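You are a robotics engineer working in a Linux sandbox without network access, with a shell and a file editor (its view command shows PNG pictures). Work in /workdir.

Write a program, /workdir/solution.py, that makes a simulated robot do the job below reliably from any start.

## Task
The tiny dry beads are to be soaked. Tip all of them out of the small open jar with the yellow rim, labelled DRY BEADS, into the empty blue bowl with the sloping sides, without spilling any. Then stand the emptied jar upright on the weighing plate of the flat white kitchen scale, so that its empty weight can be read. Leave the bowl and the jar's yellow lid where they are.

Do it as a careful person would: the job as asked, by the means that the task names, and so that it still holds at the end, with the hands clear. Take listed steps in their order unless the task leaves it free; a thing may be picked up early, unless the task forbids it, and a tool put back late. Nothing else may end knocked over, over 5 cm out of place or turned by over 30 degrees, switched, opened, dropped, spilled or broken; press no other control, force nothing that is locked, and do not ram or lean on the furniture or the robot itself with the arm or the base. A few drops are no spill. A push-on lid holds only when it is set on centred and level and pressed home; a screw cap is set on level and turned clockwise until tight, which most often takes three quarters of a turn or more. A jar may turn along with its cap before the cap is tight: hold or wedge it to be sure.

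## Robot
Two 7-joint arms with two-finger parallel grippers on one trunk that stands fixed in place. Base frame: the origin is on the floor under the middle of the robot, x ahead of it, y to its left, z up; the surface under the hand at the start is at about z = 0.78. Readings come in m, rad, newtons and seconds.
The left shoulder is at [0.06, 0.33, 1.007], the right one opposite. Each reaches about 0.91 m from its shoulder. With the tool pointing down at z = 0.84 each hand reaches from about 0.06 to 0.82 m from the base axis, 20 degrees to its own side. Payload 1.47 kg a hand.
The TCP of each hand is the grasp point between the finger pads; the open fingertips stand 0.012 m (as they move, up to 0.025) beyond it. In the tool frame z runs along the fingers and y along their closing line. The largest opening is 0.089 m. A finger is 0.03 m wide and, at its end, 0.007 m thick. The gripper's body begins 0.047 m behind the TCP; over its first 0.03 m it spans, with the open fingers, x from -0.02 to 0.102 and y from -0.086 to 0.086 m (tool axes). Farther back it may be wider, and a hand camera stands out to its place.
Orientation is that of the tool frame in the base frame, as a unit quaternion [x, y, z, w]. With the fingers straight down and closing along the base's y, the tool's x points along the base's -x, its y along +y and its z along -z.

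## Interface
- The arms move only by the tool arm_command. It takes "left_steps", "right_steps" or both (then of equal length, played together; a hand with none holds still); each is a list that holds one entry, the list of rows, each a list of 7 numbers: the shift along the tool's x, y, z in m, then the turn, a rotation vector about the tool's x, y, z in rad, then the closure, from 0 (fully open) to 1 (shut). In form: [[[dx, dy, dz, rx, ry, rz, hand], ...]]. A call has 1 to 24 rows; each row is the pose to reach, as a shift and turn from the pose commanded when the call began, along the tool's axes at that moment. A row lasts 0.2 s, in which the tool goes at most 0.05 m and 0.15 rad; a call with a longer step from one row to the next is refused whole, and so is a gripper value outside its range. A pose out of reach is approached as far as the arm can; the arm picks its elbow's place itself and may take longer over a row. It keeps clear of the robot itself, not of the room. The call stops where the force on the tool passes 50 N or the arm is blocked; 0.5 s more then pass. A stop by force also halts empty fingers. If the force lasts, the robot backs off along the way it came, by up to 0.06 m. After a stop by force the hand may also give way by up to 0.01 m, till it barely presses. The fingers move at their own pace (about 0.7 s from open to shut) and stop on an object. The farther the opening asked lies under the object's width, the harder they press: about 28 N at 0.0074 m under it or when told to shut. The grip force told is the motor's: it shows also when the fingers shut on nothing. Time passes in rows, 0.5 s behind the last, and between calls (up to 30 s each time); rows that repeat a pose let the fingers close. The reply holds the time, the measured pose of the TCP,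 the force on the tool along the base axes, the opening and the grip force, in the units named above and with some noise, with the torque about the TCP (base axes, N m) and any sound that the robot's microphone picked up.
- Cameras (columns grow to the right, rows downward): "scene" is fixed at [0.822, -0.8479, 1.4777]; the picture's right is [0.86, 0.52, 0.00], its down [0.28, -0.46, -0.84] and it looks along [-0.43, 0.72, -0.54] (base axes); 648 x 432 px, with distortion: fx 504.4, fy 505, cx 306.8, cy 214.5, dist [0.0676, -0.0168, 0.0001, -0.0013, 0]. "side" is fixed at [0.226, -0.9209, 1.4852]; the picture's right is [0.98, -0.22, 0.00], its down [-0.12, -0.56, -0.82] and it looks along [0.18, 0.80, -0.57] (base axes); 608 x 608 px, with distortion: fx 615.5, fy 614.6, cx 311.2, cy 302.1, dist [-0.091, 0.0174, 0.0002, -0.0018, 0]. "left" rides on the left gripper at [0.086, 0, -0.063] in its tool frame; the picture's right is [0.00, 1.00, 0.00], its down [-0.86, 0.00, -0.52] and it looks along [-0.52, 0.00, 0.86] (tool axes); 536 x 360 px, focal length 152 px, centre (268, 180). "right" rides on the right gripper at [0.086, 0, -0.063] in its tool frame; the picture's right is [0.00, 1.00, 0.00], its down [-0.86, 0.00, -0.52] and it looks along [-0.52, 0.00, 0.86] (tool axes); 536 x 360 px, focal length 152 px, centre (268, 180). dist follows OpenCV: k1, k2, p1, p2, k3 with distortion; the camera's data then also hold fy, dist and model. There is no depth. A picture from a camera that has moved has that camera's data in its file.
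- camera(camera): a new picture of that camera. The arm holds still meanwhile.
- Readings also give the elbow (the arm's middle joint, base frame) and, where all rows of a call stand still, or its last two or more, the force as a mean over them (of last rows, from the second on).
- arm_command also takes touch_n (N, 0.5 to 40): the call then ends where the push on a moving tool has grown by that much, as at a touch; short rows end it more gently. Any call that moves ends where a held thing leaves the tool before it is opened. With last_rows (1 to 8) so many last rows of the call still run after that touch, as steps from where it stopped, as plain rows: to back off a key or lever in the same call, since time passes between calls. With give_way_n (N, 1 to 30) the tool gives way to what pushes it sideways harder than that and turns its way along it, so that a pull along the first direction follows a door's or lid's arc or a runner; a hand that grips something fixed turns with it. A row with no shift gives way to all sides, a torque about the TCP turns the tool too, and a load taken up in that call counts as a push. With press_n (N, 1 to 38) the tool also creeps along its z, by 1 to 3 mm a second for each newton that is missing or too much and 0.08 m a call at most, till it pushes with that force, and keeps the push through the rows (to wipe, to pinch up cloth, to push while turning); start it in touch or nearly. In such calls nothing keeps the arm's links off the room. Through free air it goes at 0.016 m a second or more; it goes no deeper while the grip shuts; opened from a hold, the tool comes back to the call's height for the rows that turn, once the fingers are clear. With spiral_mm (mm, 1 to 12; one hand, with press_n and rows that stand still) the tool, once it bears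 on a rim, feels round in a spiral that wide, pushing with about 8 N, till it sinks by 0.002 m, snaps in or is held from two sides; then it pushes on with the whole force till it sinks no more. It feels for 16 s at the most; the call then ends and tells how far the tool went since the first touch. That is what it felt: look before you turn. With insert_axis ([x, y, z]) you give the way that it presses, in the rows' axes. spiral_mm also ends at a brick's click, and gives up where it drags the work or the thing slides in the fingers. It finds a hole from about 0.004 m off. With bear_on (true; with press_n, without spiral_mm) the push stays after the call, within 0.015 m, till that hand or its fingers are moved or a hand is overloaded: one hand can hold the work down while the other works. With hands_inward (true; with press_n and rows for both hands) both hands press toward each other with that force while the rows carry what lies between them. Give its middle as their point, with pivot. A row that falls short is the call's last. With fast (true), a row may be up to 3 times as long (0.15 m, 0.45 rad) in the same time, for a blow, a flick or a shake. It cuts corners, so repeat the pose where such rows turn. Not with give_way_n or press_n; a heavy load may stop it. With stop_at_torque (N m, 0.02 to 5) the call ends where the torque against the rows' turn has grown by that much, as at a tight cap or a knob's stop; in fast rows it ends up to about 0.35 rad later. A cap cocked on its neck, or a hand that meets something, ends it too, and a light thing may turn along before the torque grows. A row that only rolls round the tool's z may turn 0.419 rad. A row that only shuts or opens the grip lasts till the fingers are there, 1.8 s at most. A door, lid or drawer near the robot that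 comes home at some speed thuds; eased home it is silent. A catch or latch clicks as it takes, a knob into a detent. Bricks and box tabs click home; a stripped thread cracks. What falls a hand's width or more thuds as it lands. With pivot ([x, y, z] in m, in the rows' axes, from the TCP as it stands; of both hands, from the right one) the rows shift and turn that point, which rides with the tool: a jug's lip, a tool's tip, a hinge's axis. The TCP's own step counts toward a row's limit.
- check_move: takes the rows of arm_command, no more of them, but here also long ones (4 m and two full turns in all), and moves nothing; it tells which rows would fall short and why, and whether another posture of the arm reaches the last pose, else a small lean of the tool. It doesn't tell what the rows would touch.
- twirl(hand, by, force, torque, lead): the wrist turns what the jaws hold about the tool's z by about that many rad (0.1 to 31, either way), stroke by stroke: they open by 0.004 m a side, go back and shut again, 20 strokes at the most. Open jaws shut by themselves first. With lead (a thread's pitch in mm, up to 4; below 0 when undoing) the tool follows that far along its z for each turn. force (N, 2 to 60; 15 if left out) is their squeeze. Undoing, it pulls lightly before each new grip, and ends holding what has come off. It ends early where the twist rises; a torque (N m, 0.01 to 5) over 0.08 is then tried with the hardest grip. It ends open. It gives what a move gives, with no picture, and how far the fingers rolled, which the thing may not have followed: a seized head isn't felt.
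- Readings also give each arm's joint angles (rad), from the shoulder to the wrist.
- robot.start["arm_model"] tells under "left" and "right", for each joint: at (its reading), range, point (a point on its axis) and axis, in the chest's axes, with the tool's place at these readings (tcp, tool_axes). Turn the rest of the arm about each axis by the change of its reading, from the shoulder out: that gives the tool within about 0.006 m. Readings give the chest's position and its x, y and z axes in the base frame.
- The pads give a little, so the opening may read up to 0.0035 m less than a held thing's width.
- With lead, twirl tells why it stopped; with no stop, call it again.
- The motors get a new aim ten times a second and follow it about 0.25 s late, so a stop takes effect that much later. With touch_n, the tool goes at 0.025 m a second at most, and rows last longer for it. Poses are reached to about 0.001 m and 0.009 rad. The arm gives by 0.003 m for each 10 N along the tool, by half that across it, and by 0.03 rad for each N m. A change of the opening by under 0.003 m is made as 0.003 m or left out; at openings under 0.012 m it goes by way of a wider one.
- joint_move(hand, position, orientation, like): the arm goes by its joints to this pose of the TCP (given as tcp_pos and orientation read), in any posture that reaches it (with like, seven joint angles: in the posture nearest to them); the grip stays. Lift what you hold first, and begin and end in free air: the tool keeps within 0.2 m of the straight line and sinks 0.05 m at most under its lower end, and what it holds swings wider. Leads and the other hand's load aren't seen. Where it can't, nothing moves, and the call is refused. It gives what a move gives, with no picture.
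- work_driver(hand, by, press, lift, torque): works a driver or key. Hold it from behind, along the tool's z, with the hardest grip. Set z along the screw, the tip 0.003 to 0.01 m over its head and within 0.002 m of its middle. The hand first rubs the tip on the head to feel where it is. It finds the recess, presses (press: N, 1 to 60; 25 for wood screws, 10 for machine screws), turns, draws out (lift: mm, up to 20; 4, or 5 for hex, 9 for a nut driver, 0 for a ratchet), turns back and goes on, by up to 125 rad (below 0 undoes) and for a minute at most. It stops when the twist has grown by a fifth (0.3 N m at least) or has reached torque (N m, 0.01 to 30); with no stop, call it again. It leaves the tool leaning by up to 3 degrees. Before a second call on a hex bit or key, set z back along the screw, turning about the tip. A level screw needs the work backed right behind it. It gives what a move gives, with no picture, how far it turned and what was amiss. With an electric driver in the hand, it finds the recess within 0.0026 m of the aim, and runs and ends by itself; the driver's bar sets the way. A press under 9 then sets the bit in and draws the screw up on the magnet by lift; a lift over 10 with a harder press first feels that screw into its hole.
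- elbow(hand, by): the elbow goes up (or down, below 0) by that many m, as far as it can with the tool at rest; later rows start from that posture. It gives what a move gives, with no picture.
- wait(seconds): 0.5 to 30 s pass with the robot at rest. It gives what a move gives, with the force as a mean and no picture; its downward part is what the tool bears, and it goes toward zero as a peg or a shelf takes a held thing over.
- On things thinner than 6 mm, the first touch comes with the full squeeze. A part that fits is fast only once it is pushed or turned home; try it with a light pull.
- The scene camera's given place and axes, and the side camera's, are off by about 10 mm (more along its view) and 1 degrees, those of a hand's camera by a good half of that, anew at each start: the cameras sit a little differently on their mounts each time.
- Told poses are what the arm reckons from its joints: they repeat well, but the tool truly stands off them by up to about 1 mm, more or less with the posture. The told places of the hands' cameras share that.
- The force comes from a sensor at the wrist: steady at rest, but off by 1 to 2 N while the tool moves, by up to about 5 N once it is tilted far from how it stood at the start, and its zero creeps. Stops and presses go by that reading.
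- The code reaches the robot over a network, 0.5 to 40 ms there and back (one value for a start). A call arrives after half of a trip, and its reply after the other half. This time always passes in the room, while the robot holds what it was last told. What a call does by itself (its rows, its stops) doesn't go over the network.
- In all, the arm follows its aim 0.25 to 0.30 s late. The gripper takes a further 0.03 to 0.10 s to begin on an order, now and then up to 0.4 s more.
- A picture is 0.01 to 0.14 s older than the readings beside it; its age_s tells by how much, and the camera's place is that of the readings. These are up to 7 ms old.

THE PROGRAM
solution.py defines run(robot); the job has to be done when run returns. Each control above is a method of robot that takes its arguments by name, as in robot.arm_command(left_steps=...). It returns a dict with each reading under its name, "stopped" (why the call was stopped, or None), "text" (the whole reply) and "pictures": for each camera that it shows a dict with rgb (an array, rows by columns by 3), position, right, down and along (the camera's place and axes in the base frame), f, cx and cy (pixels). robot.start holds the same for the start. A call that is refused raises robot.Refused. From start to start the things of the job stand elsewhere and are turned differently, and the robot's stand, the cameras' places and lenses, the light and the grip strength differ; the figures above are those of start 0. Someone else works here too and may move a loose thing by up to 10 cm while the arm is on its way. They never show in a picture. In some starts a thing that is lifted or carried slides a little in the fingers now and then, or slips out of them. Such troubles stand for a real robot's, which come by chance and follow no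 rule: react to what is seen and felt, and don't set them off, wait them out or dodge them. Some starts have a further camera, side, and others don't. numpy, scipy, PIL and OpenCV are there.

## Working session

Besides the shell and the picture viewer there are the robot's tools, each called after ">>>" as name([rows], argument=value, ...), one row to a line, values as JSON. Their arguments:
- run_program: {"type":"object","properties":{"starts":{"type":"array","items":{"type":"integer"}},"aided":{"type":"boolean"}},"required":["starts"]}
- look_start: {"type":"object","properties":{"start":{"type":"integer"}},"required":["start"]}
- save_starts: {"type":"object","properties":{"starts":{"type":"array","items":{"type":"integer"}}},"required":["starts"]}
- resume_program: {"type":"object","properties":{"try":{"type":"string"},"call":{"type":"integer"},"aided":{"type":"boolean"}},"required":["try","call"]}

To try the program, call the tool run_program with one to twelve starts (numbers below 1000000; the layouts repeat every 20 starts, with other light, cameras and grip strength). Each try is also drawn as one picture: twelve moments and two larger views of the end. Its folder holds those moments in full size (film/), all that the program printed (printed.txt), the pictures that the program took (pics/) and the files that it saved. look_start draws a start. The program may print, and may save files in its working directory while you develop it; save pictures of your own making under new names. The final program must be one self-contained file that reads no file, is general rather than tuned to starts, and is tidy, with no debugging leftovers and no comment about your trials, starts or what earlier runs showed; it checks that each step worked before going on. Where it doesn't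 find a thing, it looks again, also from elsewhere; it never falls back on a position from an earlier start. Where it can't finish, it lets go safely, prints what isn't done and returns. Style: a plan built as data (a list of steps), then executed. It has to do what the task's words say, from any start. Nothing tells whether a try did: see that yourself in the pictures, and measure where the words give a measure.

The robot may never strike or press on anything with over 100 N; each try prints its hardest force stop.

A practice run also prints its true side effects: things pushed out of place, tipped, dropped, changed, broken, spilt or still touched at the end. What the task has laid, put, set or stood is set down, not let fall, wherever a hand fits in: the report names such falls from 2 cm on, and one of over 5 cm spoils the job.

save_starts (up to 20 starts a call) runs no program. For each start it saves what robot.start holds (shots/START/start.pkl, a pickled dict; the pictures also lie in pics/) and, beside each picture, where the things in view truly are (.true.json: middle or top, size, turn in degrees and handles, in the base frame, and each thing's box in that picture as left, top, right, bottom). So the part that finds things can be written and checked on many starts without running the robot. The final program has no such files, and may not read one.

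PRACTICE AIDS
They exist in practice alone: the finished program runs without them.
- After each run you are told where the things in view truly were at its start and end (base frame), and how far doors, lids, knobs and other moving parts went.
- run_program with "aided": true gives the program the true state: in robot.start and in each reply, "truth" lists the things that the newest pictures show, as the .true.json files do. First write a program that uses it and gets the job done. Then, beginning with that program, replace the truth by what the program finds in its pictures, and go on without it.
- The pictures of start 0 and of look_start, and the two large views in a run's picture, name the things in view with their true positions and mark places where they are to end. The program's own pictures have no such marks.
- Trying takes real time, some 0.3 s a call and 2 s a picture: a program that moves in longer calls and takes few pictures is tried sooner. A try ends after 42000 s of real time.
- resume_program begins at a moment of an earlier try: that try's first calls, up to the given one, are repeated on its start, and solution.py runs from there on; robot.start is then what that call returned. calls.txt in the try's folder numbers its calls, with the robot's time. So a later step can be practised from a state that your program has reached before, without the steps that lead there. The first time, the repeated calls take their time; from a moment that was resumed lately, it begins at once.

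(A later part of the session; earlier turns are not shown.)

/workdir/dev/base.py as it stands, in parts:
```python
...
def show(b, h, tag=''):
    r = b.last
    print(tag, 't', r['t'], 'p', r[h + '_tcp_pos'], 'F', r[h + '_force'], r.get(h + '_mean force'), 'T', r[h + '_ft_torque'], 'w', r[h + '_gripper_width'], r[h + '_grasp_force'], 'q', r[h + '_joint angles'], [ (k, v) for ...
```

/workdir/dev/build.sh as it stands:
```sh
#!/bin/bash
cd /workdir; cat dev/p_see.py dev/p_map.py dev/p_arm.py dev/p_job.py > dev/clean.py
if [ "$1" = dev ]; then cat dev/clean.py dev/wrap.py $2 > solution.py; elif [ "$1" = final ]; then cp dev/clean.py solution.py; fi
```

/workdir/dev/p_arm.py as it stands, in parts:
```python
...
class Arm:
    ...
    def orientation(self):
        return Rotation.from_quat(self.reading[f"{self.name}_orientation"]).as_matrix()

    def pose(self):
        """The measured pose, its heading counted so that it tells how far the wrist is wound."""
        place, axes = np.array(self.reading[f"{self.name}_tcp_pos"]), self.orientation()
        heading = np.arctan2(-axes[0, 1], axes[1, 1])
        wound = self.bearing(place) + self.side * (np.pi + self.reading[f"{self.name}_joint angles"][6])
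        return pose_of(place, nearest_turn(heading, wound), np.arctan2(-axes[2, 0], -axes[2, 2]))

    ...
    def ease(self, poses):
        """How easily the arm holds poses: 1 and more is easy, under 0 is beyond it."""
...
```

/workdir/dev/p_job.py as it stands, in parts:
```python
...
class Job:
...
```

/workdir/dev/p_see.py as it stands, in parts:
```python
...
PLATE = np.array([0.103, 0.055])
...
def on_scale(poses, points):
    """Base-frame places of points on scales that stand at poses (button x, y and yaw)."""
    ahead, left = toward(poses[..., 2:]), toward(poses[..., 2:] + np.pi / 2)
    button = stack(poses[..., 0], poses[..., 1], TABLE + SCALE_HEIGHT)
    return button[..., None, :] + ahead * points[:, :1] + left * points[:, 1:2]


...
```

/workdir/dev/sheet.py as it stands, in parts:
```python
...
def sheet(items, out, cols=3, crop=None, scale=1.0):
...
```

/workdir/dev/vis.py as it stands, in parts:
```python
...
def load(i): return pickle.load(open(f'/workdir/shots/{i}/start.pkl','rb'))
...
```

```bash
cd /workdir && cat dev/exp1.py | head -120; cat dev/logs.py dev/sheet.py; ls runs/006_start5 runs/006_start5/* | head -60
```

```text
import numpy as np
from scipy.spatial.transform import Rotation as Rot
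rad=np.radians
def unit(v): return v/np.maximum(np.linalg.norm(v,axis=-1,keepdims=True),1e-9)
def dot(a,b): return (a*b).sum(-1)
def axes(az,lean):
    az,lean=np.broadcast_arrays(az,lean)
    c,s,cl,sl=np.cos(az),np.sin(az),np.cos(lean),np.sin(lean)
    return np.stack([np.stack([-c*cl,-s*cl,-sl],-1),np.stack([-s,c,0*c],-1),np.stack([c*sl,s*sl,-cl],-1)],-1)
UP=np.array([0,0,1.0])
def posture(side,p,az,lean):
    S=np.array([0.06,0.33*side,1.007]); R=axes(az,lean); z=R[...,2]; x=R[...,0]
    G=p-0.247*z-S; W=G.copy(); a,b=0.2977,0.3512
    for _ in range(12):
        d=np.linalg.norm(W,axis=-1); dc=np.clip(d,0.08,a+b-1e-4)
        out=unit(W*[1,1,0]); el=np.arcsin(W[...,2]/d)-np.arccos((b*b+dc*dc-a*a)/(2*b*dc))-0.2225
        f=out*np.cos(el)[...,None]+UP*np.sin(el)[...,None]
        n=unit(f-dot(f,z)[...,None]*z); W=0.4*W+0.6*(G-0.076*n)
    q6=np.arccos(dot(f,z)); a6=unit(np.cross(f,z)); a4=np.cross(UP,out)
    q5=np.arctan2(dot(np.cross(a4,a6),f),dot(a4,a6))*-side
    q7=np.arctan2(dot(np.cross(n,x),z),dot(n,x))*-side
    return d,q5,q6,q7,W+S
import pickle
np.set_printoptions(precision=3,suppress=True,linewidth=200)
SIDE={'left':1,'right':-1}
BODY=np.array([[0.008,s*0.048,0.008,0.01] for s in (-1,1)]+[[0,s*0.066,-0.055,0.022] for s in (-1,1)]+[[0,0,-0.08,0.04],[0,0,-0.13,0.045],[0,0,-0.19,0.045],[0,0,-0.26,0.048],[0.087,0,-0.075,0.02],[-0.035,0,-0.1,0.025]])
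def dense(keys,step=0.03,turn=0.1):
    out=[]
    for a,b in zip(keys[:-1],keys[1:]):
        n=max(1,int(np.ceil(max(np.linalg.norm(b[:3]-a[:3])/step,np.linalg.norm(b[3:]-a[3:])/turn))))
        out+=[a+(b-a)*k/n for k in range(1,n+1)]
    return np.array(out)
def strain(h,P):
    d,q5,q6,q7,W=posture(SIDE[h],P[...,:3],P[...,3],P[...,4]); q7=np.unwrap(q7,axis=-1)
    m=np.minimum.reduce([(0.645-d)/0.04,(d-0.17)/0.08,(q6-0.2)/0.5,(2.8-q6)/0.4,(3.0-abs(q7))/0.4,(2.9-abs(q5))/0.5])
    return m.min(-1)
class B:
    def __init__(s,robot):
        s.r=robot; s.last=robot.start; s.grip={h:0.0 for h in SIDE}; s.az={h:0.0 for h in SIDE}; s.log=[]; s.T={}; s.seen(robot.start); s.rel=None
    def seen(s,r):
        for t in r['truth']:
            o=s.T.get(t['name'])
            if o and 'centre' in t and t['name']!='dry beads jar' and np.linalg.norm(np.subtract(o['centre'],t['centre']))>0.003: print('!! MOVED',t['name'],o['centre'],t['centre'],'t',s.last['t'])
            s.T[t['name']]=t
    def at(s,n): t=s.T[n]; return np.array(t.get('centre',t.get('top')))
    def pose(s,h):
        R=Rot.from_quat(s.last[h+'_orientation']).as_matrix(); az=np.arctan2(-R[0,1],R[1,1]); az+=2*np.pi*np.round((s.az[h]-az)/2/np.pi); s.az[h]=az
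        return np.array([*s.last[h+'_tcp_pos'],az,np.arctan2(-R[2,0],-R[2,2])])
    def go(s,h,keys,tag='',step=0.03,turn=0.1,**kw):
        P=dense([s.pose(h)]+[np.array(k,float) for k in keys],step,turn)
        for i in range(0,len(P),16):
            p0=np.array(s.last[h+'_tcp_pos']); R0=Rot.from_quat(s.last[h+'_orientation']).as_matrix()
            rows=[[*map(float,R0.T@(p[:3]-p0)),*map(float,Rot.from_matrix(R0.T@axes(p[3],p[4])).as_rotvec()),s.grip[h]] for p in P[i:i+16]]
            s.last=s.r.arm_command(**{h+'_steps':[rows]},**kw); s.pose(h); s.note(h,tag)
            if s.last['stopped']: print('   stopped',s.last['stopped']); return False
        return True
    def note(s,h,tag):
        r=s.last; s.seen(r); p=s.pose(h); j=s.T['dry beads jar']; d,q5,q6,q7,W=posture(SIDE[h],p[:3],p[3],p[4])
        rel=axes(p[3],p[4]).T@(np.array(j['centre'])-p[:3])
        extra=[l for l in r['text'].split('\n') if not l.startswith(('t:','left_','right_','chest','left joints','right joints','stopped'))]
        print(f"{r['t']:6.1f} {h[0]} {tag:7s} jar {j['centre']} tilt {j['tilt']} rel {rel if np.linalg.norm(rel)<0.06 else ''} lean {np.degrees(p[4]):.0f} w {r[h+'_gripper_width']} elbow z {r[h+'_elbow'][2]} q {np.array(r[h+'_joint angles']).round(2)} model {np.array([q5,q6,q7]).round(2)}",*extra)
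    def hand(s,h,g):
        s.grip[h]=g; s.last=s.r.arm_command(**{h+'_steps':[[[0,0,0,0,0,0,g]]]}); s.note(h,'grip')
    def pic(s,cam,tag=''):
        r=s.r.camera(camera=cam); s.seen(r)
        s.log.append(dict(tag=tag,cam=cam,pic=r['pictures'][cam],truth=dict(s.T),last={k:v for k,v in s.last.items() if k not in('pictures','truth')}))
    def clear(s,P,skip=()):
        X=P[...,None,:3]+np.einsum('...ij,kj->...ki',axes(P[...,3],P[...,4]),BODY[:,:3]); r=BODY[:,3]; best=np.full(X.shape[:-1],1.0)
        pan=s.at('kitchen scale pan'); obs=[(s.at('soaking bowl')[:2],0.066,0.839),(pan[:2]+[-0.078,-0.33],0.062,0.836),(pan[:2]+[0.15,-0.16],0.07,0.9)]
        obs+=[(pan[:2]+[-0.213-0.013*k,-0.33+0.09*k],0.025,0.798) for k in (-1,-.5,0,.5,1)]+[(pan[:2]+[-0.07,-0.55],0.07,0.792)]
        if 'dry beads jar lid' in s.T: obs.append((s.at('dry beads jar lid')[:2],0.024,0.792))
        if 'scale' not in skip: obs.append((pan[:2]-[0.018,0],0.125,0.80))
        obs+=[(pan[:2]+[-0.1+0.1*k,0.25],0.1,0.875) for k in range(3)]
        for k,(c,rr,top) in enumerate(obs):
            if k==0 and 'bowl' in skip: continue
            best=np.minimum(best,np.hypot(np.maximum(np.linalg.norm(X[...,:2]-c,axis=-1)-rr,0),np.maximum(X[...,2]-top,0))-r)
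        return best.min((-1,-2))
    def best(s,h,make,skip=(),near=None):
        A=rad(np.arange(-70,330,5))*SIDE[h]; out=[]
        for a in A:
            P=dense([s.pose(h)*0+near if near is not None else s.pose(h)]+make(a),0.04,0.15); own=dense(make(a),0.02,0.1)
            out.append(min(strain(h,P),s.clear(own,skip)/0.025,1.2)-0.03*abs(a-P[0,3]))
        k=int(np.argmax(out)); print('   plan',h,np.degrees(A[k]).round(),round(out[k],2)); return A[k],out[k]
def grasp(J,a,beta,up=0.0): return np.array([J[0]-0.005*np.cos(a),J[1]-0.005*np.sin(a),J[2]+0.032+up,a,beta])
def pick(b,h,beta):
    for attempt in range(4):
        J=b.at('dry beads jar')-[0,0,0.026]; J[2]=0.78
        a,_=b.best(h,lambda a:[grasp(J,a,beta,0.15),grasp(J,a,beta)])
        b.go(h,[grasp(J,a,beta,0.15)],'above'); b.pic(h,'above')
        b.go(h,[grasp(J,a,beta,0.07)],'hover'); b.pic(h,'hover')
        if np.linalg.norm(b.at('dry beads jar')[:2]-J[:2])>0.004: print('!! JAR MOVED'); b.go(h,[grasp(J,a,beta,0.15)]); continue
        b.go(h,[grasp(J,a,beta)],'down',step=0.01,touch_n=4); b.pic(h,'open')
        if np.linalg.norm(b.at('dry beads jar')[:2]-J[:2])>0.004: print('!! JAR MOVED LATE'); b.go(h,[grasp(J,a,beta,0.15)]); continue
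        b.hand(h,0.48); b.pic(h,'closed')
        b.go(h,[grasp(J,a,beta,0.08)],'lift',step=0.015); b.pic(h,'lifted')
        if b.last[h+'_gripper_width']>0.052: return True
        print('!! LOST'); b.hand(h,0.0); b.go(h,[grasp(J,a,beta,0.15)])
        if b.T['dry beads jar']['tilt']>10: return False
def put(b,h,J,beta,up,skip=()):
    a,_=b.best(h,lambda a:[grasp(J,a,beta,up),grasp(J,a,beta)],skip)
    b.go(h,[grasp(J,a,beta,up)],'carry',step=0.025); b.pic(h,'carried')
    if b.last[h+'_gripper_width']<0.052: print('!! LOST'); b.hand(h,0.0); return False
    b.go(h,[grasp(J,a,beta,0.02)],'lower',step=0.015); b.go(h,[grasp(J,a,beta,-0.008)],'touch',step=0.004,touch_n=2); b.pic(h,'set')
    b.hand(h,0.0); b.go(h,[grasp(J,a,beta,0.07)],'off',step=0.02); b.pic(h,'off'); return True
def job(b):
    park={'left':[0.25,0.42,1.12,rad(40),0],'right':[0.25,-0.42,1.12,rad(-40),0]}
    for h in SIDE: b.log.append(dict(tag='start',cam=h,pic=b.r.start['pictures'][h],truth=dict(b.T),last={k:v for k,v in b.last.items() if k not in('pictures','truth')}))
    for h in SIDE:
        s=SIDE[h]; b.go(h,[[0.42,0.14 if s>0 else -0.22,1.08,s*rad(90),0]],'survey',step=0.045,turn=0.14); b.pic(h,'survey')
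    b.go('left',[[0.36,0.36,1.08,rad(0),rad(10)]],'survey',step=0.045,turn=0.14); b.pic('left','survey')
    b.go('left',[park['left']],'park',step=0.045,turn=0.14)
    b.go('right',[[0.45,-0.1,1.05,rad(-170),rad(0)]],'survey',step=0.045,turn=0.14); b.pic('right','survey')
    h='right'; beta=rad(42)
    if not pick(b,h,beta): return
    lip=np.array([-0.029,0,-0.001])
    def tip(C,a,th):
        l=beta-rad(th); return np.array([*(C+[0,0,np.interp(th,[40,80,135],[0.905,0.875,0.872])]-0.008*np.array([np.cos(a),np.sin(a),0])-axes(a,l)@lip),a,l])
    for attempt in range(2):
        C=b.at('soaking bowl')*[1,1,0]
        a,_=b.best(h,lambda a:[tip(C,a,t) for t in (60,80,100,120,135)],('bowl',))
import pickle, glob, numpy as np
def logs():
    out={}
    for f in sorted(glob.glob('/workdir/runs/00[56]_start*/log.pkl')):
        out[int(f.split('start')[1].split('/')[0])]=f
    return dict(sorted(out.items()))
def get(i): return pickle.load(open(logs()[i],'rb'))
def survey(i):
    from see import View, calibrate
    L=pickle.load(open(glob.glob(f'/workdir/runs/00[78]_start{i}/log.pkl')[0],'rb'))
    cal={c:calibrate([e['pic'] for e in L if e['cam']==c]) for c in('left','right')}
    return [View(e['pic'],cal[e['cam']][0][:3],cal[e['cam']][0][3:]) for e in L],L[-1]['truth'],cal,L
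import sys, pickle
from PIL import Image, ImageDraw
def sheet(items, out, cols=3, crop=None, scale=1.0):
    ims=[]
    for tag, rgb in items:
        im=Image.fromarray(rgb)
        if crop: im=im.crop(crop)
        if scale!=1: im=im.resize((int(im.width*scale),int(im.height*scale)),Image.BICUBIC)
        ImageDraw.Draw(im).text((4,4),str(tag),fill=(255,0,255)); ims.append(im)
    W=max(i.width for i in ims);H=max(i.height for i in ims)
    M=Image.new('RGB',(cols*W,-(-len(ims)//cols)*H))
    for k,im in enumerate(ims): M.paste(im,((k%cols)*W,(k//cols)*H))
    M.save(out)
runs/006_start5/calls.txt
runs/006_start5/film.png
runs/006_start5/log.pkl
runs/006_start5/printed.txt
runs/006_start5/solution.py
runs/006_start5/trace.txt

runs/006_start5:
calls.txt
film
film.png
log.pkl
pics
printed.txt
solution.py
trace.txt

runs/006_start5/film:
00_0s.png
01_6s.png
02_21s.png
03_28s.png
04_38s.png
05_45s.png
06_58s.png
07_63s.png
08_75s.png
09_80s.png
10_89s.png
11_89s.png

runs/006_start5/pics:
000_left.json
000_left.png
000_right.json
000_right.png
000_scene.json
000_scene.png
000_side.json
000_side.png
002_left.json
002_left.png
005_right.json
005_right.png
007_left.json
007_left.png
011_right.json
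011_right.png
013_right.json
013_right.png
015_right.json
015_right.png
018_right.json
018_right.png
020_right.json
020_right.png
022_right.json
022_right.png
026_right.json
026_right.png
```

```bash
cd /workdir && cat > dev/wrap.py <<'EOF'


# ================= development wrapper: logs only, never feeds the program =================
import pickle, sys, time, traceback
np.set_printoptions(precision=3, suppress=True, linewidth=200)
TRACE = []


def say(*parts):
    TRACE.append(" ".join(str(p) for p in parts))


def callers():
    names = [f.name for f in traceback.extract_stack()[:-2]]
    known = set(dir(Job)) | {"fly", "rise", "park"}
    return "/".join(n for n in names if n in known and not n.startswith("_"))


class Spy:
    def __init__(self, robot):
        self.r, self.Refused, self.log, self.T, self.count = robot, robot.Refused, [], {}, 0
        self.start = {k: v for k, v in robot.start.items() if k != "truth"}
        self.last, self.rel = self.start, None
        self.seen(robot.start)

    def seen(self, r):
        for t in r.get("truth", []):
            o = self.T.get(t["name"])
            if o and "centre" in t and np.linalg.norm(np.subtract(o["centre"], t["centre"])) > 0.004:
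                held = any(abs(x[h + "_gripper_width"] - 0.055) < 0.005 for h in ("left", "right") for x in (self.last, r) if h + "_gripper_width" in x)
                if t["name"] != "dry beads jar" or not held:
                    say("!! MOVED", t["name"], o["centre"], t["centre"], "tilt", t.get("tilt"))
            self.T[t["name"]] = t

    def __getattr__(self, name):
        def call(**kw):
            self.count += 1
            where = callers()
            try:
                r = getattr(self.r, name)(**kw)
            except self.Refused as e:
                say("!! REFUSED", name, where, e)
                raise
            self.seen(r)
            if name == "camera":
                self.log.append(dict(tag=where, call=self.count, cam=kw["camera"], pic=r["pictures"][kw["camera"]], truth=dict(self.T),
                                     last={k: v for k, v in self.last.items() if k not in ("pictures", "truth")}))
                say(f"{self.count:3d}        PIC {len(self.log) - 1} {kw['camera']} {where}")
            elif name == "check_move":
                say(f"{self.count:3d}        check {where}:", r["text"].replace("\n", " | ")[:300])
            else:
                self.last = r
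                h = kw.get("hand") or ("left" if "left_steps" in kw else "right" if "right_steps" in kw else self.h)
                self.h = h
                arm = Arm(self, h, 1 if h == "left" else -1); arm.reading = r
                p = arm.pose(); j = self.T.get("dry beads jar"); note = ""
                if j and abs(r[h + "_gripper_width"] - 0.055) < 0.005:
                    note = f"rel {1000 * arm.orientation().T @ (np.array(j['centre']) - p[:3])} tilt {j['tilt']}"
                extra = [l for l in r["text"].split("\n") if not l.startswith(("t:", "left_", "right_", "chest", "left joints", "right joints", "stopped"))]
                say(f"{self.count:3d} {r['t']:6.1f} {h[0]} {name if name != 'arm_command' else ''} {where}: {p[:3]} hd {np.degrees(p[3]):.0f} ln {np.degrees(p[4]):.0f} w {r[h + '_gripper_width']} ease {float(arm.ease(p)):.2f}",
                    note, "STOP " + r["stopped"] if r["stopped"] else "", *extra)
            return {k: v for k, v in r.items() if k != "truth"}
        return call


def watched(function, show):
    def inner(*a, **k):
        out = function(*a, **k)
        say("            ", function.__name__, show(out))
        return out
    inner.__name__ = function.__name__
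    return inner


def error(name, place):
    t = SPY.T.get(name)
    return "" if not t else f"err {1000 * (place[:2] - np.array(t.get('centre', t.get('top')))[:2])}"


spot_bowl = watched(spot_bowl, lambda o: f"{o[0]} {o[1]:.2f} {error('soaking bowl', o[0])}")
spot_scale = watched(spot_scale, lambda o: f"{o[0]} {o[1]:.2f} {error('kitchen scale pan', on_scale(o[0], PLATE[None])[0])}")
bead_share = watched(bead_share, lambda o: f"{o:.3f}")
Job.spot_jar = watched(Job.spot_jar, lambda o: (f"{o[0][0]} " + error("dry beads jar", o[0][0]) if o else "") + " scores " + " ".join(f"{f[1]:.2f}" for f in o[:4]))
Job.plan = watched(Job.plan, lambda o: [(s.what[:12], s.arguments[0].name[0] if s.arguments else "") for s in o])
clean_run, clean_print = run, print


def print(*a):
    say("## ", *a)
    clean_print(f"[{SPY.last['t']:.0f}s]", *a)


def run(robot):
    global SPY
    SPY = Spy(robot)
    try:
        clean_run(SPY)
    except Exception:
        say(traceback.format_exc())
        clean_print(traceback.format_exc()[-600:])
    open("trace.txt", "w").write("\n".join(TRACE) + "\n")
    pickle.dump(SPY.log, open("log.pkl", "wb"))
EOF
dev/build.sh dev && python3 -c "import solution"
```

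```text
(no output)
```

>>> run_program(starts=[120,121], aided=true)

```text
start 120: the program ran to its end; ended at 178 s after 83 calls; force stops 0; side effects: none; picture: runs/009_start120/film.png
truly, at the start (base frame, m): dry beads jar middle [0.401, -0.462, 0.806], turned 12.0 degrees; soaking bowl middle [0.315, 0.047, 0.81], turned 110.0 degrees; kitchen scale pan top [0.719, 0.09, 0.798], turned -90.0 degrees; dry beads jar lid middle [0.43, -0.35, 0.786], turned -90.0 degrees; spoon middle [0.506, -0.24, 0.789], turned -82.0 degrees; kitchen scale tare button middle [0.615, 0.035, 0.799], slid to -0.0 (shut 0.0, open 0.002); bead bowl middle [0.641, -0.24, 0.808], turned -90.0 degrees
truly, at the end (base frame, m): dry beads jar middle [0.72, 0.09, 0.824], turned -85.0 degrees; soaking bowl middle [0.315, 0.047, 0.81], turned 110.0 degrees; kitchen scale pan top [0.719, 0.09, 0.798], turned -90.0 degrees; dry beads jar lid middle [0.43, -0.35, 0.786], turned -90.0 degrees
truly, parts that move: kitchen scale tare button slides from 0 (shut) to 2 (open) mm: -0 at the start, -0 to -0 on the way, -0 at the end; dial turns from 0 (shut) to 355 (open) degrees: 0 at the start, 0 to 0 on the way, 0 at the end; top craft drawer unit drawer slides from 0 (shut) to 365 (open) mm: 0 at the start, 0 to 0 on the way, 0 at the end
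[49s] Could not pick up the jar: the jar is not where it was seen.
[178s] Done: the beads are in the bowl and the empty jar stands on the scale.

start 121: the program ran to its end; ended at 435 s after 241 calls; force stops 0; side effects: none; picture: runs/009_start121/film.png
truly, at the start (base frame, m): dry beads jar middle [0.299, -0.158, 0.806], turned 66.0 degrees; soaking bowl middle [0.519, 0.135, 0.81], turned -126.0 degrees; kitchen scale pan top [0.835, 0.09, 0.798], turned -90.0 degrees; dry beads jar lid middle [0.43, -0.35, 0.786], turned -90.0 degrees
truly, at the end (base frame, m): dry beads jar middle [0.299, -0.158, 0.806], turned 66.0 degrees; soaking bowl middle [0.519, 0.135, 0.81], turned -126.0 degrees; kitchen scale pan top [0.835, 0.09, 0.798], turned -90.0 degrees; dry beads jar lid middle [0.43, -0.35, 0.786], turned -90.0 degrees
truly, parts that move: kitchen scale tare button slides from 0 (shut) to 2 (open) mm: -0 at the start, -0 to -0 on the way, -0 at the end; dial turns from 0 (shut) to 355 (open) degrees: 0 at the start, 0 to 0 on the way, 0 at the end; top craft drawer unit drawer slides from 0 (shut) to 365 (open) mm: 0 at the start, 0 to 0 on the way, 0 at the end; ink pad lid turns from 0 (shut) to 176 (open) degrees: 176 at the start, 176 to 176 on the way, 176 at the end
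[58s] Could not pick up the jar: the jar is not where it was seen.
[131s] Could not pick up the jar: the jar does not stay in one place.
[207s] Could not pick up the jar: the jar does not stay in one place.
[272s] Could not pick up the jar: the left hand did not get there: out of reach.
[349s] Could not pick up the jar: the left hand did not get there: out of reach.
[425s] Could not pick up the jar: the left hand did not get there: out of reach.
[435s] Not done: the beads are not all in the bowl; the jar is not known to stand on the scale.
```

```bash
cd /workdir && cut -c1-230 runs/009_start120/trace.txt
```

```text
  1    3.0 l  survey/give_room/park/fly: [0.422 0.356 1.119] hd 75 ln -0 w 0.0887 ease 2.74  
  2    5.9 l  survey/give_room/park/fly: [0.291 0.56  1.079] hd 150 ln 0 w 0.0887 ease 2.94  
  3    9.6 r  survey/fly: [ 0.42 -0.34  1.02] hd -90 ln -10 w 0.0887 ease 2.71  
  4        PIC 0 right survey
  5   13.3 r  survey/fly: [ 0.579 -0.16   1.   ] hd -180 ln -25 w 0.0887 ease 1.11  
  6        PIC 1 right survey
  7   17.0 r  survey/fly: [ 0.419 -0.081  1.02 ] hd -90 ln -10 w 0.0887 ease 2.32  
  8        PIC 2 right survey
  9   20.8 r  survey/give_room/park/fly: [ 0.289 -0.56   1.081] hd -150 ln 0 w 0.0887 ease 2.95  
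 10   22.9 l  survey/fly: [0.42  0.34  1.021] hd 90 ln -10 w 0.0887 ease 2.72  
 11        PIC 3 left survey
 12   26.6 l  survey/fly: [0.58 0.16 1.  ] hd 180 ln -25 w 0.0887 ease 1.12  
 13        PIC 4 left survey
 14   30.3 l  survey/fly: [0.419 0.08  1.02 ] hd 90 ln -10 w 0.0887 ease 2.33  
 15        PIC 5 left survey
             spot_bowl [0.313 0.048 0.839] 0.72 err [-1.667  0.833]
             spot_scale [0.617 0.037 0.001] 0.65 err [0.962 2.191]
             spot_jar [ 0.402 -0.458  0.78 ] err [1.417 4.083] scores 0.23 0.07 0.06 0.06
             plan [('pick up the ', 'r'), ('tip the bead', 'r'), ('stand the ja', 'r'), ('check the re', 'r'), ('clear the ha', '')]
 16   39.2 l  pick_up/give_room/park/fly: [0.287 0.56  1.079] hd 150 ln -0 w 0.0887 ease 2.93  
 17   41.4 r  pick_up/close_in/fly: [ 0.407 -0.456  0.93 ] hd -142 ln 42 w 0.0887 ease 1.93  
 18        PIC 6 right pick_up/close_in
             spot_jar [ 0.404 -0.46   0.78 ] err [3.417 2.417] scores 0.90 0.13 0.12 0.06
 19   43.9 r  pick_up/close_in: [ 0.408 -0.456  0.881] hd -143 ln 42 w 0.0887 ease 2.90  
 20        PIC 7 right pick_up/close_in
             spot_jar [ 0.405 -0.459  0.78 ] err [3.5   2.583] scores 0.83 0.30 0.13 0.10
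 21   45.9 r  pick_up/close_in: [ 0.409 -0.456  0.848] hd -142 ln 42 w 0.0887 ease 2.91  
 22        PIC 8 right pick_up/close_in
             spot_jar [ 0.405 -0.459  0.78 ] err [4.083 3.25 ] scores 0.40 0.25 0.25 0.23
 23   47.3 r  pick_up/close_in/look_over/fly/rise: [ 0.408 -0.456  0.93 ] hd -143 ln 42 w 0.0887 ease 1.91  
 24   49.4 r  pick_up/close_in/look_over/fly: [ 0.364 -0.49   0.931] hd -142 ln -20 w 0.0887 ease 1.50  
 25        PIC 9 right pick_up/close_in/look_over
             spot_jar [ 0.402 -0.461  0.78 ] err [0.5   1.167] scores 0.22 0.06 0.06 0.05
##  Could not pick up the jar: the jar is not where it was seen.
 26   51.5 r  survey/fly: [ 0.42 -0.34  1.02] hd -90 ln -10 w 0.0887 ease 2.70  
 27        PIC 10 right survey
 28   55.3 r  survey/fly: [ 0.581 -0.16   1.   ] hd -180 ln -25 w 0.0887 ease 1.11  
 29        PIC 11 right survey
 30   59.0 r  survey/fly: [ 0.42 -0.08  1.02] hd -90 ln -10 w 0.0887 ease 2.33  
 31        PIC 12 right survey
 32   62.7 r  survey/give_room/park/fly: [ 0.288 -0.56   1.079] hd -150 ln -0 w 0.0887 ease 2.92  
 33   64.8 l  survey/fly: [0.421 0.339 1.019] hd 90 ln -10 w 0.0887 ease 2.70  
 34        PIC 13 left survey
 35   68.6 l  survey/fly: [0.58  0.161 0.999] hd 180 ln -25 w 0.0887 ease 1.10  
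 36        PIC 14 left survey
 37   72.3 l  survey/fly: [0.42  0.08  1.021] hd 90 ln -10 w 0.0887 ease 2.34  
 38        PIC 15 left survey
             spot_bowl [0.314 0.048 0.839] 0.72 err [-1.5    0.833]
             spot_scale [ 0.616  0.037 -0.003] 0.67 err [0.576 1.429]
             spot_jar [ 0.403 -0.458  0.78 ] err [1.5   4.083] scores 0.21 0.06 0.06 0.06
             plan [('pick up the ', 'r'), ('tip the bead', 'r'), ('stand the ja', 'r'), ('check the re', 'r'), ('clear the ha', '')]
 39   81.1 l  pick_up/give_room/park/fly: [0.288 0.56  1.079] hd 150 ln -0 w 0.0887 ease 2.92  
 40   85.0 r  pick_up/close_in/fly: [ 0.403 -0.464  0.931] hd -270 ln 42 w 0.0887 ease 3.08  
 41        PIC 16 right pick_up/close_in
             spot_jar [ 0.402 -0.463  0.78 ] err [ 0.5 -1.5] scores 0.89 0.17 0.16 0.14
 42   87.5 r  pick_up/close_in: [ 0.4   -0.468  0.881] hd -270 ln 42 w 0.0887 ease 2.92  
 43        PIC 17 right pick_up/close_in
             spot_jar [ 0.402 -0.462  0.78 ] err [1.417 0.083] scores 0.72 0.35 0.16 0.14
 44   89.4 r  pick_up/close_in: [ 0.403 -0.467  0.848] hd -270 ln 42 w 0.0887 ease 2.72  
 45        PIC 18 right pick_up/close_in
             spot_jar [ 0.402 -0.461  0.78 ] err [0.833 1.083] scores 0.46 0.27 0.12 0.12
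 46   91.4 r  pick_up: [ 0.402 -0.467  0.812] hd -270 ln 42 w 0.0887 ease 2.53  
 47   92.5 r  pick_up: [ 0.402 -0.467  0.812] hd -270 ln 42 w 0.0544 ease 2.52 rel [-0.562  1.291  6.983] tilt 0 
 48   96.5 r  pour/carry: [ 0.377 -0.403  0.897] hd -211 ln 42 w 0.0544 ease 2.59 rel [-1.43   0.856  7.587] tilt 0 
 49  100.2 r  pour/carry: [ 0.351 -0.336  0.897] hd -152 ln 42 w 0.0544 ease 2.60 rel [-1.249  0.658  7.59 ] tilt 0 
 50  103.9 r  pour/carry: [ 0.325 -0.25   0.837] hd -93 ln 42 w 0.0544 ease 1.78 rel [-1.256 -0.339  7.739] tilt 0 
 51  107.6 r  pour/carry: [ 0.301 -0.131  0.837] hd -43 ln 42 w 0.0544 ease 1.38 rel [-0.966 -0.939  7.697] tilt 1 
 52  111.3 r  pour/carry: [0.286 0.059 0.897] hd -22 ln 42 w 0.0544 ease 1.02 rel [-1.683 -0.584  7.846] tilt 1 
 53        check pour: every row is in reach
 54  114.0 r  pour/aim: [0.28  0.062 0.903] hd -23 ln 2 w 0.0544 ease 1.76 rel [-1.366 -1.348  7.76 ] tilt 40 
 55        PIC 19 right pour/aim
             spot_bowl [0.312 0.048 0.839] 0.44 err [-2.833  0.5  ]
 56  115.8 r  pour/aim: [0.281 0.062 0.899] hd -23 ln -18 w 0.0544 ease 2.04 rel [-1.985 -0.861  7.663] tilt 60 
 57        PIC 20 right pour/aim
             spot_bowl [0.312 0.047 0.839] 0.42 err [-2.833 -0.333]
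 58  119.1 r  pour: [0.291 0.057 0.899] hd -22 ln -58 w 0.0544 ease 1.34 rel [-1.68  -0.401  7.115] tilt 100 
 59  122.2 r  pour: [0.296 0.055 0.9  ] hd -22 ln -72 w 0.0544 ease 1.18 rel [-1.658 -0.727  6.247] tilt 114 
 60  125.1 r  pour: [0.303 0.052 0.902] hd -22 ln -85 w 0.0544 ease 1.10 rel [-1.427 -0.271  6.32 ] tilt 127 
 61  128.0 r  pour: [0.31  0.05  0.912] hd -23 ln -98 w 0.0544 ease 1.10 rel [-2.247 -0.186  5.946] tilt 140 
 62  130.1 r wait pour: [0.309 0.05  0.912] hd -23 ln -98 w 0.0544 ease 1.10 rel [-2.14  -0.456  6.614] tilt 140 
 63  133.6 r  pour: [0.283 0.061 0.895] hd -23 ln -28 w 0.0544 ease 2.03 rel [-2.056 -0.6    7.285] tilt 70 
 64  136.9 r  pour: [0.287 0.06  0.896] hd -23 ln 42 w 0.0544 ease 0.99 rel [-0.707 -0.439  8.193] tilt 0 
 65  140.2 r  weigh/carry: [ 0.418 -0.08   0.876] hd -17 ln 42 w 0.0544 ease 1.28 rel [-0.649 -0.713  8.25 ] tilt 1 
 66  143.5 r  weigh/carry: [ 0.541 -0.064  0.84 ] hd -13 ln 42 w 0.0544 ease 0.82 rel [-0.038 -0.754  8.129] tilt 0 
 67  146.8 r  weigh/carry: [0.635 0.102 0.86 ] hd -8 ln 42 w 0.0544 ease 1.17 rel [-0.093 -0.731  8.39 ] tilt 1 
 68        PIC 21 right weigh
             spot_scale [ 0.613  0.038 -0.006] 0.77 err [-2.807  2.546]
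 69  150.2 r  weigh/carry: [0.662 0.1   0.847] hd -8 ln 42 w 0.0544 ease 1.14 rel [-0.117 -1.775  7.994] tilt 1 
 70  153.5 r  weigh/carry: [0.689 0.096 0.847] hd -7 ln 42 w 0.0544 ease 1.13 rel [-0.135 -1.98   8.35 ] tilt 1 
 71  156.7 r  weigh/carry: [0.715 0.092 0.847] hd -7 ln 42 w 0.0544 ease 1.15 rel [-0.447 -1.315  8.77 ] tilt 1 
 72  158.4 r  weigh/lower: [0.714 0.092 0.831] hd -7 ln 42 w 0.0544 ease 1.11 rel [-0.572 -1.333  8.342] tilt 0 STOP stopped in row 6 (right hand): the force on the tool changed by as much as was asked; the commanded pose now lies
 73        PIC 22 right weigh/lower
             bead_share 0.000
 74  159.6 r  weigh/lower: [0.714 0.092 0.831] hd -7 ln 42 w 0.0884 ease 1.11  
 75  160.9 r  weigh/lower/rise: [0.714 0.092 0.929] hd -7 ln 42 w 0.0884 ease 1.22  
 76        PIC 23 right weigh/lower
             spot_jar [0.718 0.092 0.798] err [-2.257  2.013] scores 0.88 0.32 0.11 0.11
 77  164.6 r  check_result/look_over/fly: [ 0.422 -0.115  0.962] hd -53 ln -0 w 0.0884 ease 2.18  
 78  169.1 r  check_result/look_over/fly: [0.71  0.018 0.923] hd -97 ln -30 w 0.0884 ease 0.93  
 79        PIC 24 right check_result/look_over
             spot_scale [0.614 0.039 0.012] 0.78 err [-2.209  5.216]
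             spot_jar [0.72  0.094 0.798] err [0.374 3.632] scores 0.81 0.10 0.09 0.09
 80  170.1 r  check_result/look_over/fly/rise: [0.709 0.019 0.929] hd -97 ln -30 w 0.0884 ease 0.89  
 81  174.6 r  check_result/look_over/fly: [ 0.307 -0.003  0.931] hd -98 ln -20 w 0.0884 ease 1.03  
 82        PIC 25 right check_result/look_over
             spot_bowl [0.315 0.049 0.839] 0.79 err [0.    1.833]
             bead_share 0.439
 83  178.3 r  clear_hands/park/fly: [ 0.291 -0.559  1.082] hd -150 ln -0 w 0.0884 ease 2.97  
##  Done: the beads are in the bowl and the empty jar stands on the scale.
```

```bash
cd /workdir && cut -c1-200 runs/009_start121/trace.txt | head -110
```

```text
  1    3.0 l  survey/give_room/park/fly: [0.383 0.379 1.133] hd 75 ln 0 w 0.0887 ease 2.55  
  2    5.9 l  survey/give_room/park/fly: [0.29  0.56  1.081] hd 150 ln 0 w 0.0887 ease 2.96  
  3    9.7 r  survey/fly: [ 0.419 -0.339  1.02 ] hd -90 ln -10 w 0.0887 ease 2.71  
  4        PIC 0 right survey
  5   13.5 r  survey/fly: [ 0.58  -0.161  1.001] hd -180 ln -25 w 0.0887 ease 1.12  
  6        PIC 1 right survey
  7   17.2 r  survey/fly: [ 0.42 -0.08  1.02] hd -90 ln -10 w 0.0887 ease 2.32  
  8        PIC 2 right survey
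  9   21.8 r  survey/give_room/park/fly: [ 0.292 -0.56   1.081] hd -150 ln 0 w 0.0887 ease 2.97  
 10   24.0 l  survey/fly: [0.419 0.339 1.021] hd 89 ln -10 w 0.0887 ease 2.72  
 11        PIC 3 left survey
 12   27.7 l  survey/fly: [0.581 0.162 1.   ] hd 180 ln -25 w 0.0887 ease 1.10  
 13        PIC 4 left survey
 14   31.5 l  survey/fly: [0.42  0.08  1.022] hd 90 ln -10 w 0.0887 ease 2.33  
 15        PIC 5 left survey
             spot_bowl [0.52  0.135 0.839] 0.74 err [ 1.167 -0.167]
             spot_scale [0.733 0.035 0.013] 0.81 err [0.313 1.198]
             spot_jar [ 0.298 -0.157  0.78 ] err [-0.833  0.667] scores 0.50 0.07 0.07 0.07
             plan [('pick up the ', 'l'), ('tip the bead', 'l'), ('stand the ja', 'l'), ('check the re', 'l'), ('clear the ha', '')]
 16   39.6 l  pick_up/close_in/fly: [ 0.379 -0.04   0.976] hd 169 ln 16 w 0.0887 ease 2.65  
 17   42.7 l  pick_up/close_in/fly: [ 0.299 -0.152  0.93 ] hd 248 ln 42 w 0.0887 ease 1.30  
 18        PIC 6 left pick_up/close_in
             spot_jar [ 0.299 -0.157  0.78 ] err [-0.167  0.583] scores 0.71 0.17 0.15 0.10
 19   45.2 l  pick_up/close_in: [ 0.301 -0.153  0.882] hd 247 ln 42 w 0.0887 ease 1.17  
 20        PIC 7 left pick_up/close_in
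             spot_jar [ 0.299 -0.158  0.78 ] err [0.083 0.333] scores 0.77 0.28 0.18 0.18
 21   47.2 l  pick_up/close_in: [ 0.302 -0.153  0.847] hd 247 ln 42 w 0.0887 ease 1.09  
 22        PIC 8 left pick_up/close_in
             spot_jar [ 0.423 -0.264  0.78 ] err [ 124.25 -105.75] scores 0.74 0.39 0.22 0.16
 23   48.7 l  pick_up/rise: [ 0.302 -0.153  0.93 ] hd 247 ln 42 w 0.0887 ease 1.31  
 24   50.9 l  pick_up/close_in/fly: [ 0.424 -0.259  0.93 ] hd 255 ln 42 w 0.0887 ease 1.39  
 25        PIC 9 left pick_up/close_in
             spot_jar [ 0.298 -0.158  0.78 ] err [-0.583 -0.5  ] scores 0.36 0.17 0.14 0.11
 26   54.7 l  pick_up/close_in/look_over/fly: [ 0.268 -0.035  0.959] hd 221 ln 0 w 0.0887 ease 2.15  
 27   58.5 l  pick_up/close_in/look_over/fly: [ 0.373 -0.271  0.932] hd 188 ln -20 w 0.0887 ease 1.30  
 28        PIC 10 left pick_up/close_in/look_over
             spot_jar [ 0.298 -0.158  0.78 ] err [-1.083 -0.167] scores 0.28 0.11 0.08 0.05
##  Could not pick up the jar: the jar is not where it was seen.
 29   61.9 l  survey/give_room/park/fly: [0.558 0.211 0.999] hd 170 ln -11 w 0.0887 ease 1.38  
 30   65.1 l  survey/give_room/park/fly: [0.291 0.56  1.079] hd 150 ln -0 w 0.0887 ease 2.94  
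 31   68.0 r  survey/fly: [ 0.42  -0.342  1.019] hd -90 ln -10 w 0.0887 ease 2.70  
 32        PIC 11 right survey
 33   72.6 r  survey/fly: [ 0.578 -0.158  1.   ] hd -180 ln -25 w 0.0887 ease 1.10  
 34        PIC 12 right survey
 35   76.3 r  survey/fly: [ 0.421 -0.08   1.022] hd -90 ln -10 w 0.0887 ease 2.33  
 36        PIC 13 right survey
 37   80.9 r  survey/give_room/park/fly: [ 0.291 -0.559  1.081] hd -150 ln 0 w 0.0887 ease 2.96  
 38   83.1 l  survey/fly: [0.42 0.34 1.02] hd 90 ln -10 w 0.0887 ease 2.71  
 39        PIC 14 left survey
 40   86.8 l  survey/fly: [0.58  0.161 1.   ] hd 180 ln -25 w 0.0887 ease 1.12  
 41        PIC 15 left survey
 42   90.6 l  survey/fly: [0.419 0.08  1.02 ] hd 90 ln -10 w 0.0887 ease 2.32  
 43        PIC 16 left survey
             spot_bowl [0.52  0.135 0.839] 0.74 err [ 1.167 -0.333]
             spot_scale [0.733 0.035 0.015] 0.81 err [0.543 1.555]
             spot_jar [ 0.298 -0.157  0.78 ] err [-1.167  0.833] scores 0.50 0.08 0.08 0.07
             plan [('pick up the ', 'l'), ('tip the bead', 'l'), ('stand the ja', 'l'), ('check the re', 'l'), ('clear the ha', '')]
 44   98.9 l  pick_up/close_in/fly: [ 0.379 -0.04   0.975] hd 169 ln 16 w 0.0887 ease 2.65  
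 45  101.8 l  pick_up/close_in/fly: [ 0.3   -0.152  0.93 ] hd 248 ln 42 w 0.0887 ease 1.30  
 46        PIC 17 left pick_up/close_in
             spot_jar [ 0.299 -0.157  0.78 ] err [-0.083  0.583] scores 0.72 0.17 0.16 0.14
 47  104.3 l  pick_up/close_in: [ 0.301 -0.153  0.882] hd 248 ln 42 w 0.0887 ease 1.16  
 48        PIC 18 left pick_up/close_in
             spot_jar [ 0.299 -0.158  0.78 ] err [0.    0.333] scores 0.76 0.30 0.18 0.18
 49  106.4 l  pick_up/close_in: [ 0.301 -0.153  0.847] hd 248 ln 42 w 0.0887 ease 1.09  
 50        PIC 19 left pick_up/close_in
             spot_jar [ 0.422 -0.254  0.78 ] err [122.833 -95.583] scores 0.70 0.41 0.17 0.17
 51  107.8 l  pick_up/rise: [ 0.301 -0.153  0.93 ] hd 248 ln 42 w 0.0887 ease 1.30  
 52  110.1 l  pick_up/close_in/fly: [ 0.423 -0.25   0.931] hd 255 ln 42 w 0.0887 ease 1.40  
 53        PIC 20 left pick_up/close_in
             spot_jar [ 0.299 -0.158  0.78 ] err [-0.167 -0.5  ] scores 0.51 0.18 0.17 0.14
 54  112.4 l  pick_up/close_in/fly: [ 0.3   -0.154  0.929] hd 248 ln 42 w 0.0887 ease 1.28  
 55        PIC 21 left pick_up/close_in
             spot_jar [ 0.299 -0.158  0.78 ] err [-0.333  0.25 ] scores 0.72 0.17 0.14 0.11
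 56  114.9 l  pick_up/close_in: [ 0.301 -0.154  0.882] hd 247 ln 42 w 0.0887 ease 1.16  
 57        PIC 22 left pick_up/close_in
             spot_jar [ 0.299 -0.157  0.78 ] err [-0.167  0.583] scores 0.77 0.29 0.18 0.18
 58  116.9 l  pick_up/close_in: [ 0.301 -0.153  0.847] hd 247 ln 42 w 0.0887 ease 1.10  
 59        PIC 23 left pick_up/close_in
             spot_jar [ 0.421 -0.252  0.78 ] err [121.667 -94.083] scores 0.74 0.41 0.18 0.17
 60  118.3 l  pick_up/rise: [ 0.3   -0.153  0.93 ] hd 247 ln 42 w 0.0887 ease 1.30  
 61  120.6 l  pick_up/close_in/fly: [ 0.423 -0.248  0.93 ] hd 255 ln 42 w 0.0887 ease 1.39  
 62        PIC 24 left pick_up/close_in
             spot_jar [ 0.299 -0.159  0.78 ] err [ 0.333 -0.667] scores 0.51 0.18 0.16 0.13
 63  122.9 l  pick_up/close_in/fly: [ 0.299 -0.153  0.93 ] hd 248 ln 42 w 0.0887 ease 1.29  
 64        PIC 25 left pick_up/close_in
             spot_jar [ 0.299 -0.158  0.78 ] err [-0.333  0.417] scores 0.73 0.17 0.15 0.14
 65  125.5 l  pick_up/close_in: [ 0.302 -0.153  0.881] hd 247 ln 42 w 0.0887 ease 1.17  
 66        PIC 26 left pick_up/close_in
             spot_jar [ 0.299 -0.157  0.78 ] err [-0.083  0.583] scores 0.76 0.29 0.18 0.18
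 67  127.5 l  pick_up/close_in: [ 0.301 -0.153  0.847] hd 247 ln 42 w 0.0887 ease 1.09  
 68        PIC 27 left pick_up/close_in
             spot_jar [ 0.422 -0.261  0.78 ] err [ 123.083 -103.25 ] scores 0.72 0.43 0.18 0.17
 69  128.9 l  pick_up/rise: [ 0.3   -0.152  0.93 ] hd 248 ln 42 w 0.0887 ease 1.30  
 70  131.3 l  pick_up/close_in/fly: [ 0.423 -0.257  0.93 ] hd 255 ln 42 w 0.0887 ease 1.40  
 71        PIC 28 left pick_up/close_in
             spot_jar [ 0.299 -0.158  0.78 ] err [-0.333 -0.417] scores 0.44 0.17 0.14 0.11
##  Could not pick up the jar: the jar does not stay in one place.
 72  134.7 l  survey/give_room/park/fly: [0.413 0.105 0.958] hd 229 ln 0 w 0.0887 ease 2.16  
 73  137.9 l  survey/give_room/park/fly: [0.443 0.497 0.96 ] hd 172 ln -0 w 0.0887 ease 2.17  
 74  141.0 l  survey/give_room/park/fly: [0.29  0.559 1.081] hd 150 ln 0 w 0.0887 ease 2.95  
 75  143.2 r  survey/fly: [ 0.42 -0.34  1.02] hd -90 ln -10 w 0.0887 ease 2.71  
 76        PIC 29 right survey
 77  147.7 r  survey/fly: [ 0.579 -0.16   1.001] hd -180 ln -25 w 0.0887 ease 1.09  
 78        PIC 30 right survey
 79  151.5 r  survey/fly: [ 0.42  -0.08   1.021] hd -90 ln -10 w 0.0887 ease 2.32  
 80        PIC 31 right survey
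 81  156.1 r  survey/give_room/park/fly: [ 0.291 -0.559  1.081] hd -150 ln 0 w 0.0887 ease 2.96  
 82  158.2 l  survey/fly: [0.42 0.34 1.02] hd 90 ln -10 w 0.0887 ease 2.71  
 83        PIC 32 left survey
```

```bash
cd /workdir && cat > dev/show.py <<'EOF'
"""show.py RUN idx,idx,... [cols] [scale] [crop]"""
import sys, pickle, glob
sys.path.insert(0,'/workdir/dev')
from sheet import sheet
items=[]
for spec in sys.argv[1].split('+'):
    run,idx=spec.split(':')
    L=pickle.load(open(sorted(glob.glob(f'/workdir/runs/*_start{run}/log.pkl'))[-1],'rb'))
    for k in idx.split(','):
        e=L[int(k)]; items.append((f"{run}:{k} {e['tag']}",e['pic']['rgb']))
cols=int(sys.argv[2]) if len(sys.argv)>2 else 3
scale=float(sys.argv[3]) if len(sys.argv)>3 else 1
crop=tuple(map(int,sys.argv[4].split(','))) if len(sys.argv)>4 else None
sheet(items,'/workdir/view/s.png',cols,crop,scale)
EOF
python3 dev/show.py 120:6,7,8,9,19,20,21,22,25+121:7,8,10 3 1
```

```text
(no output)
```

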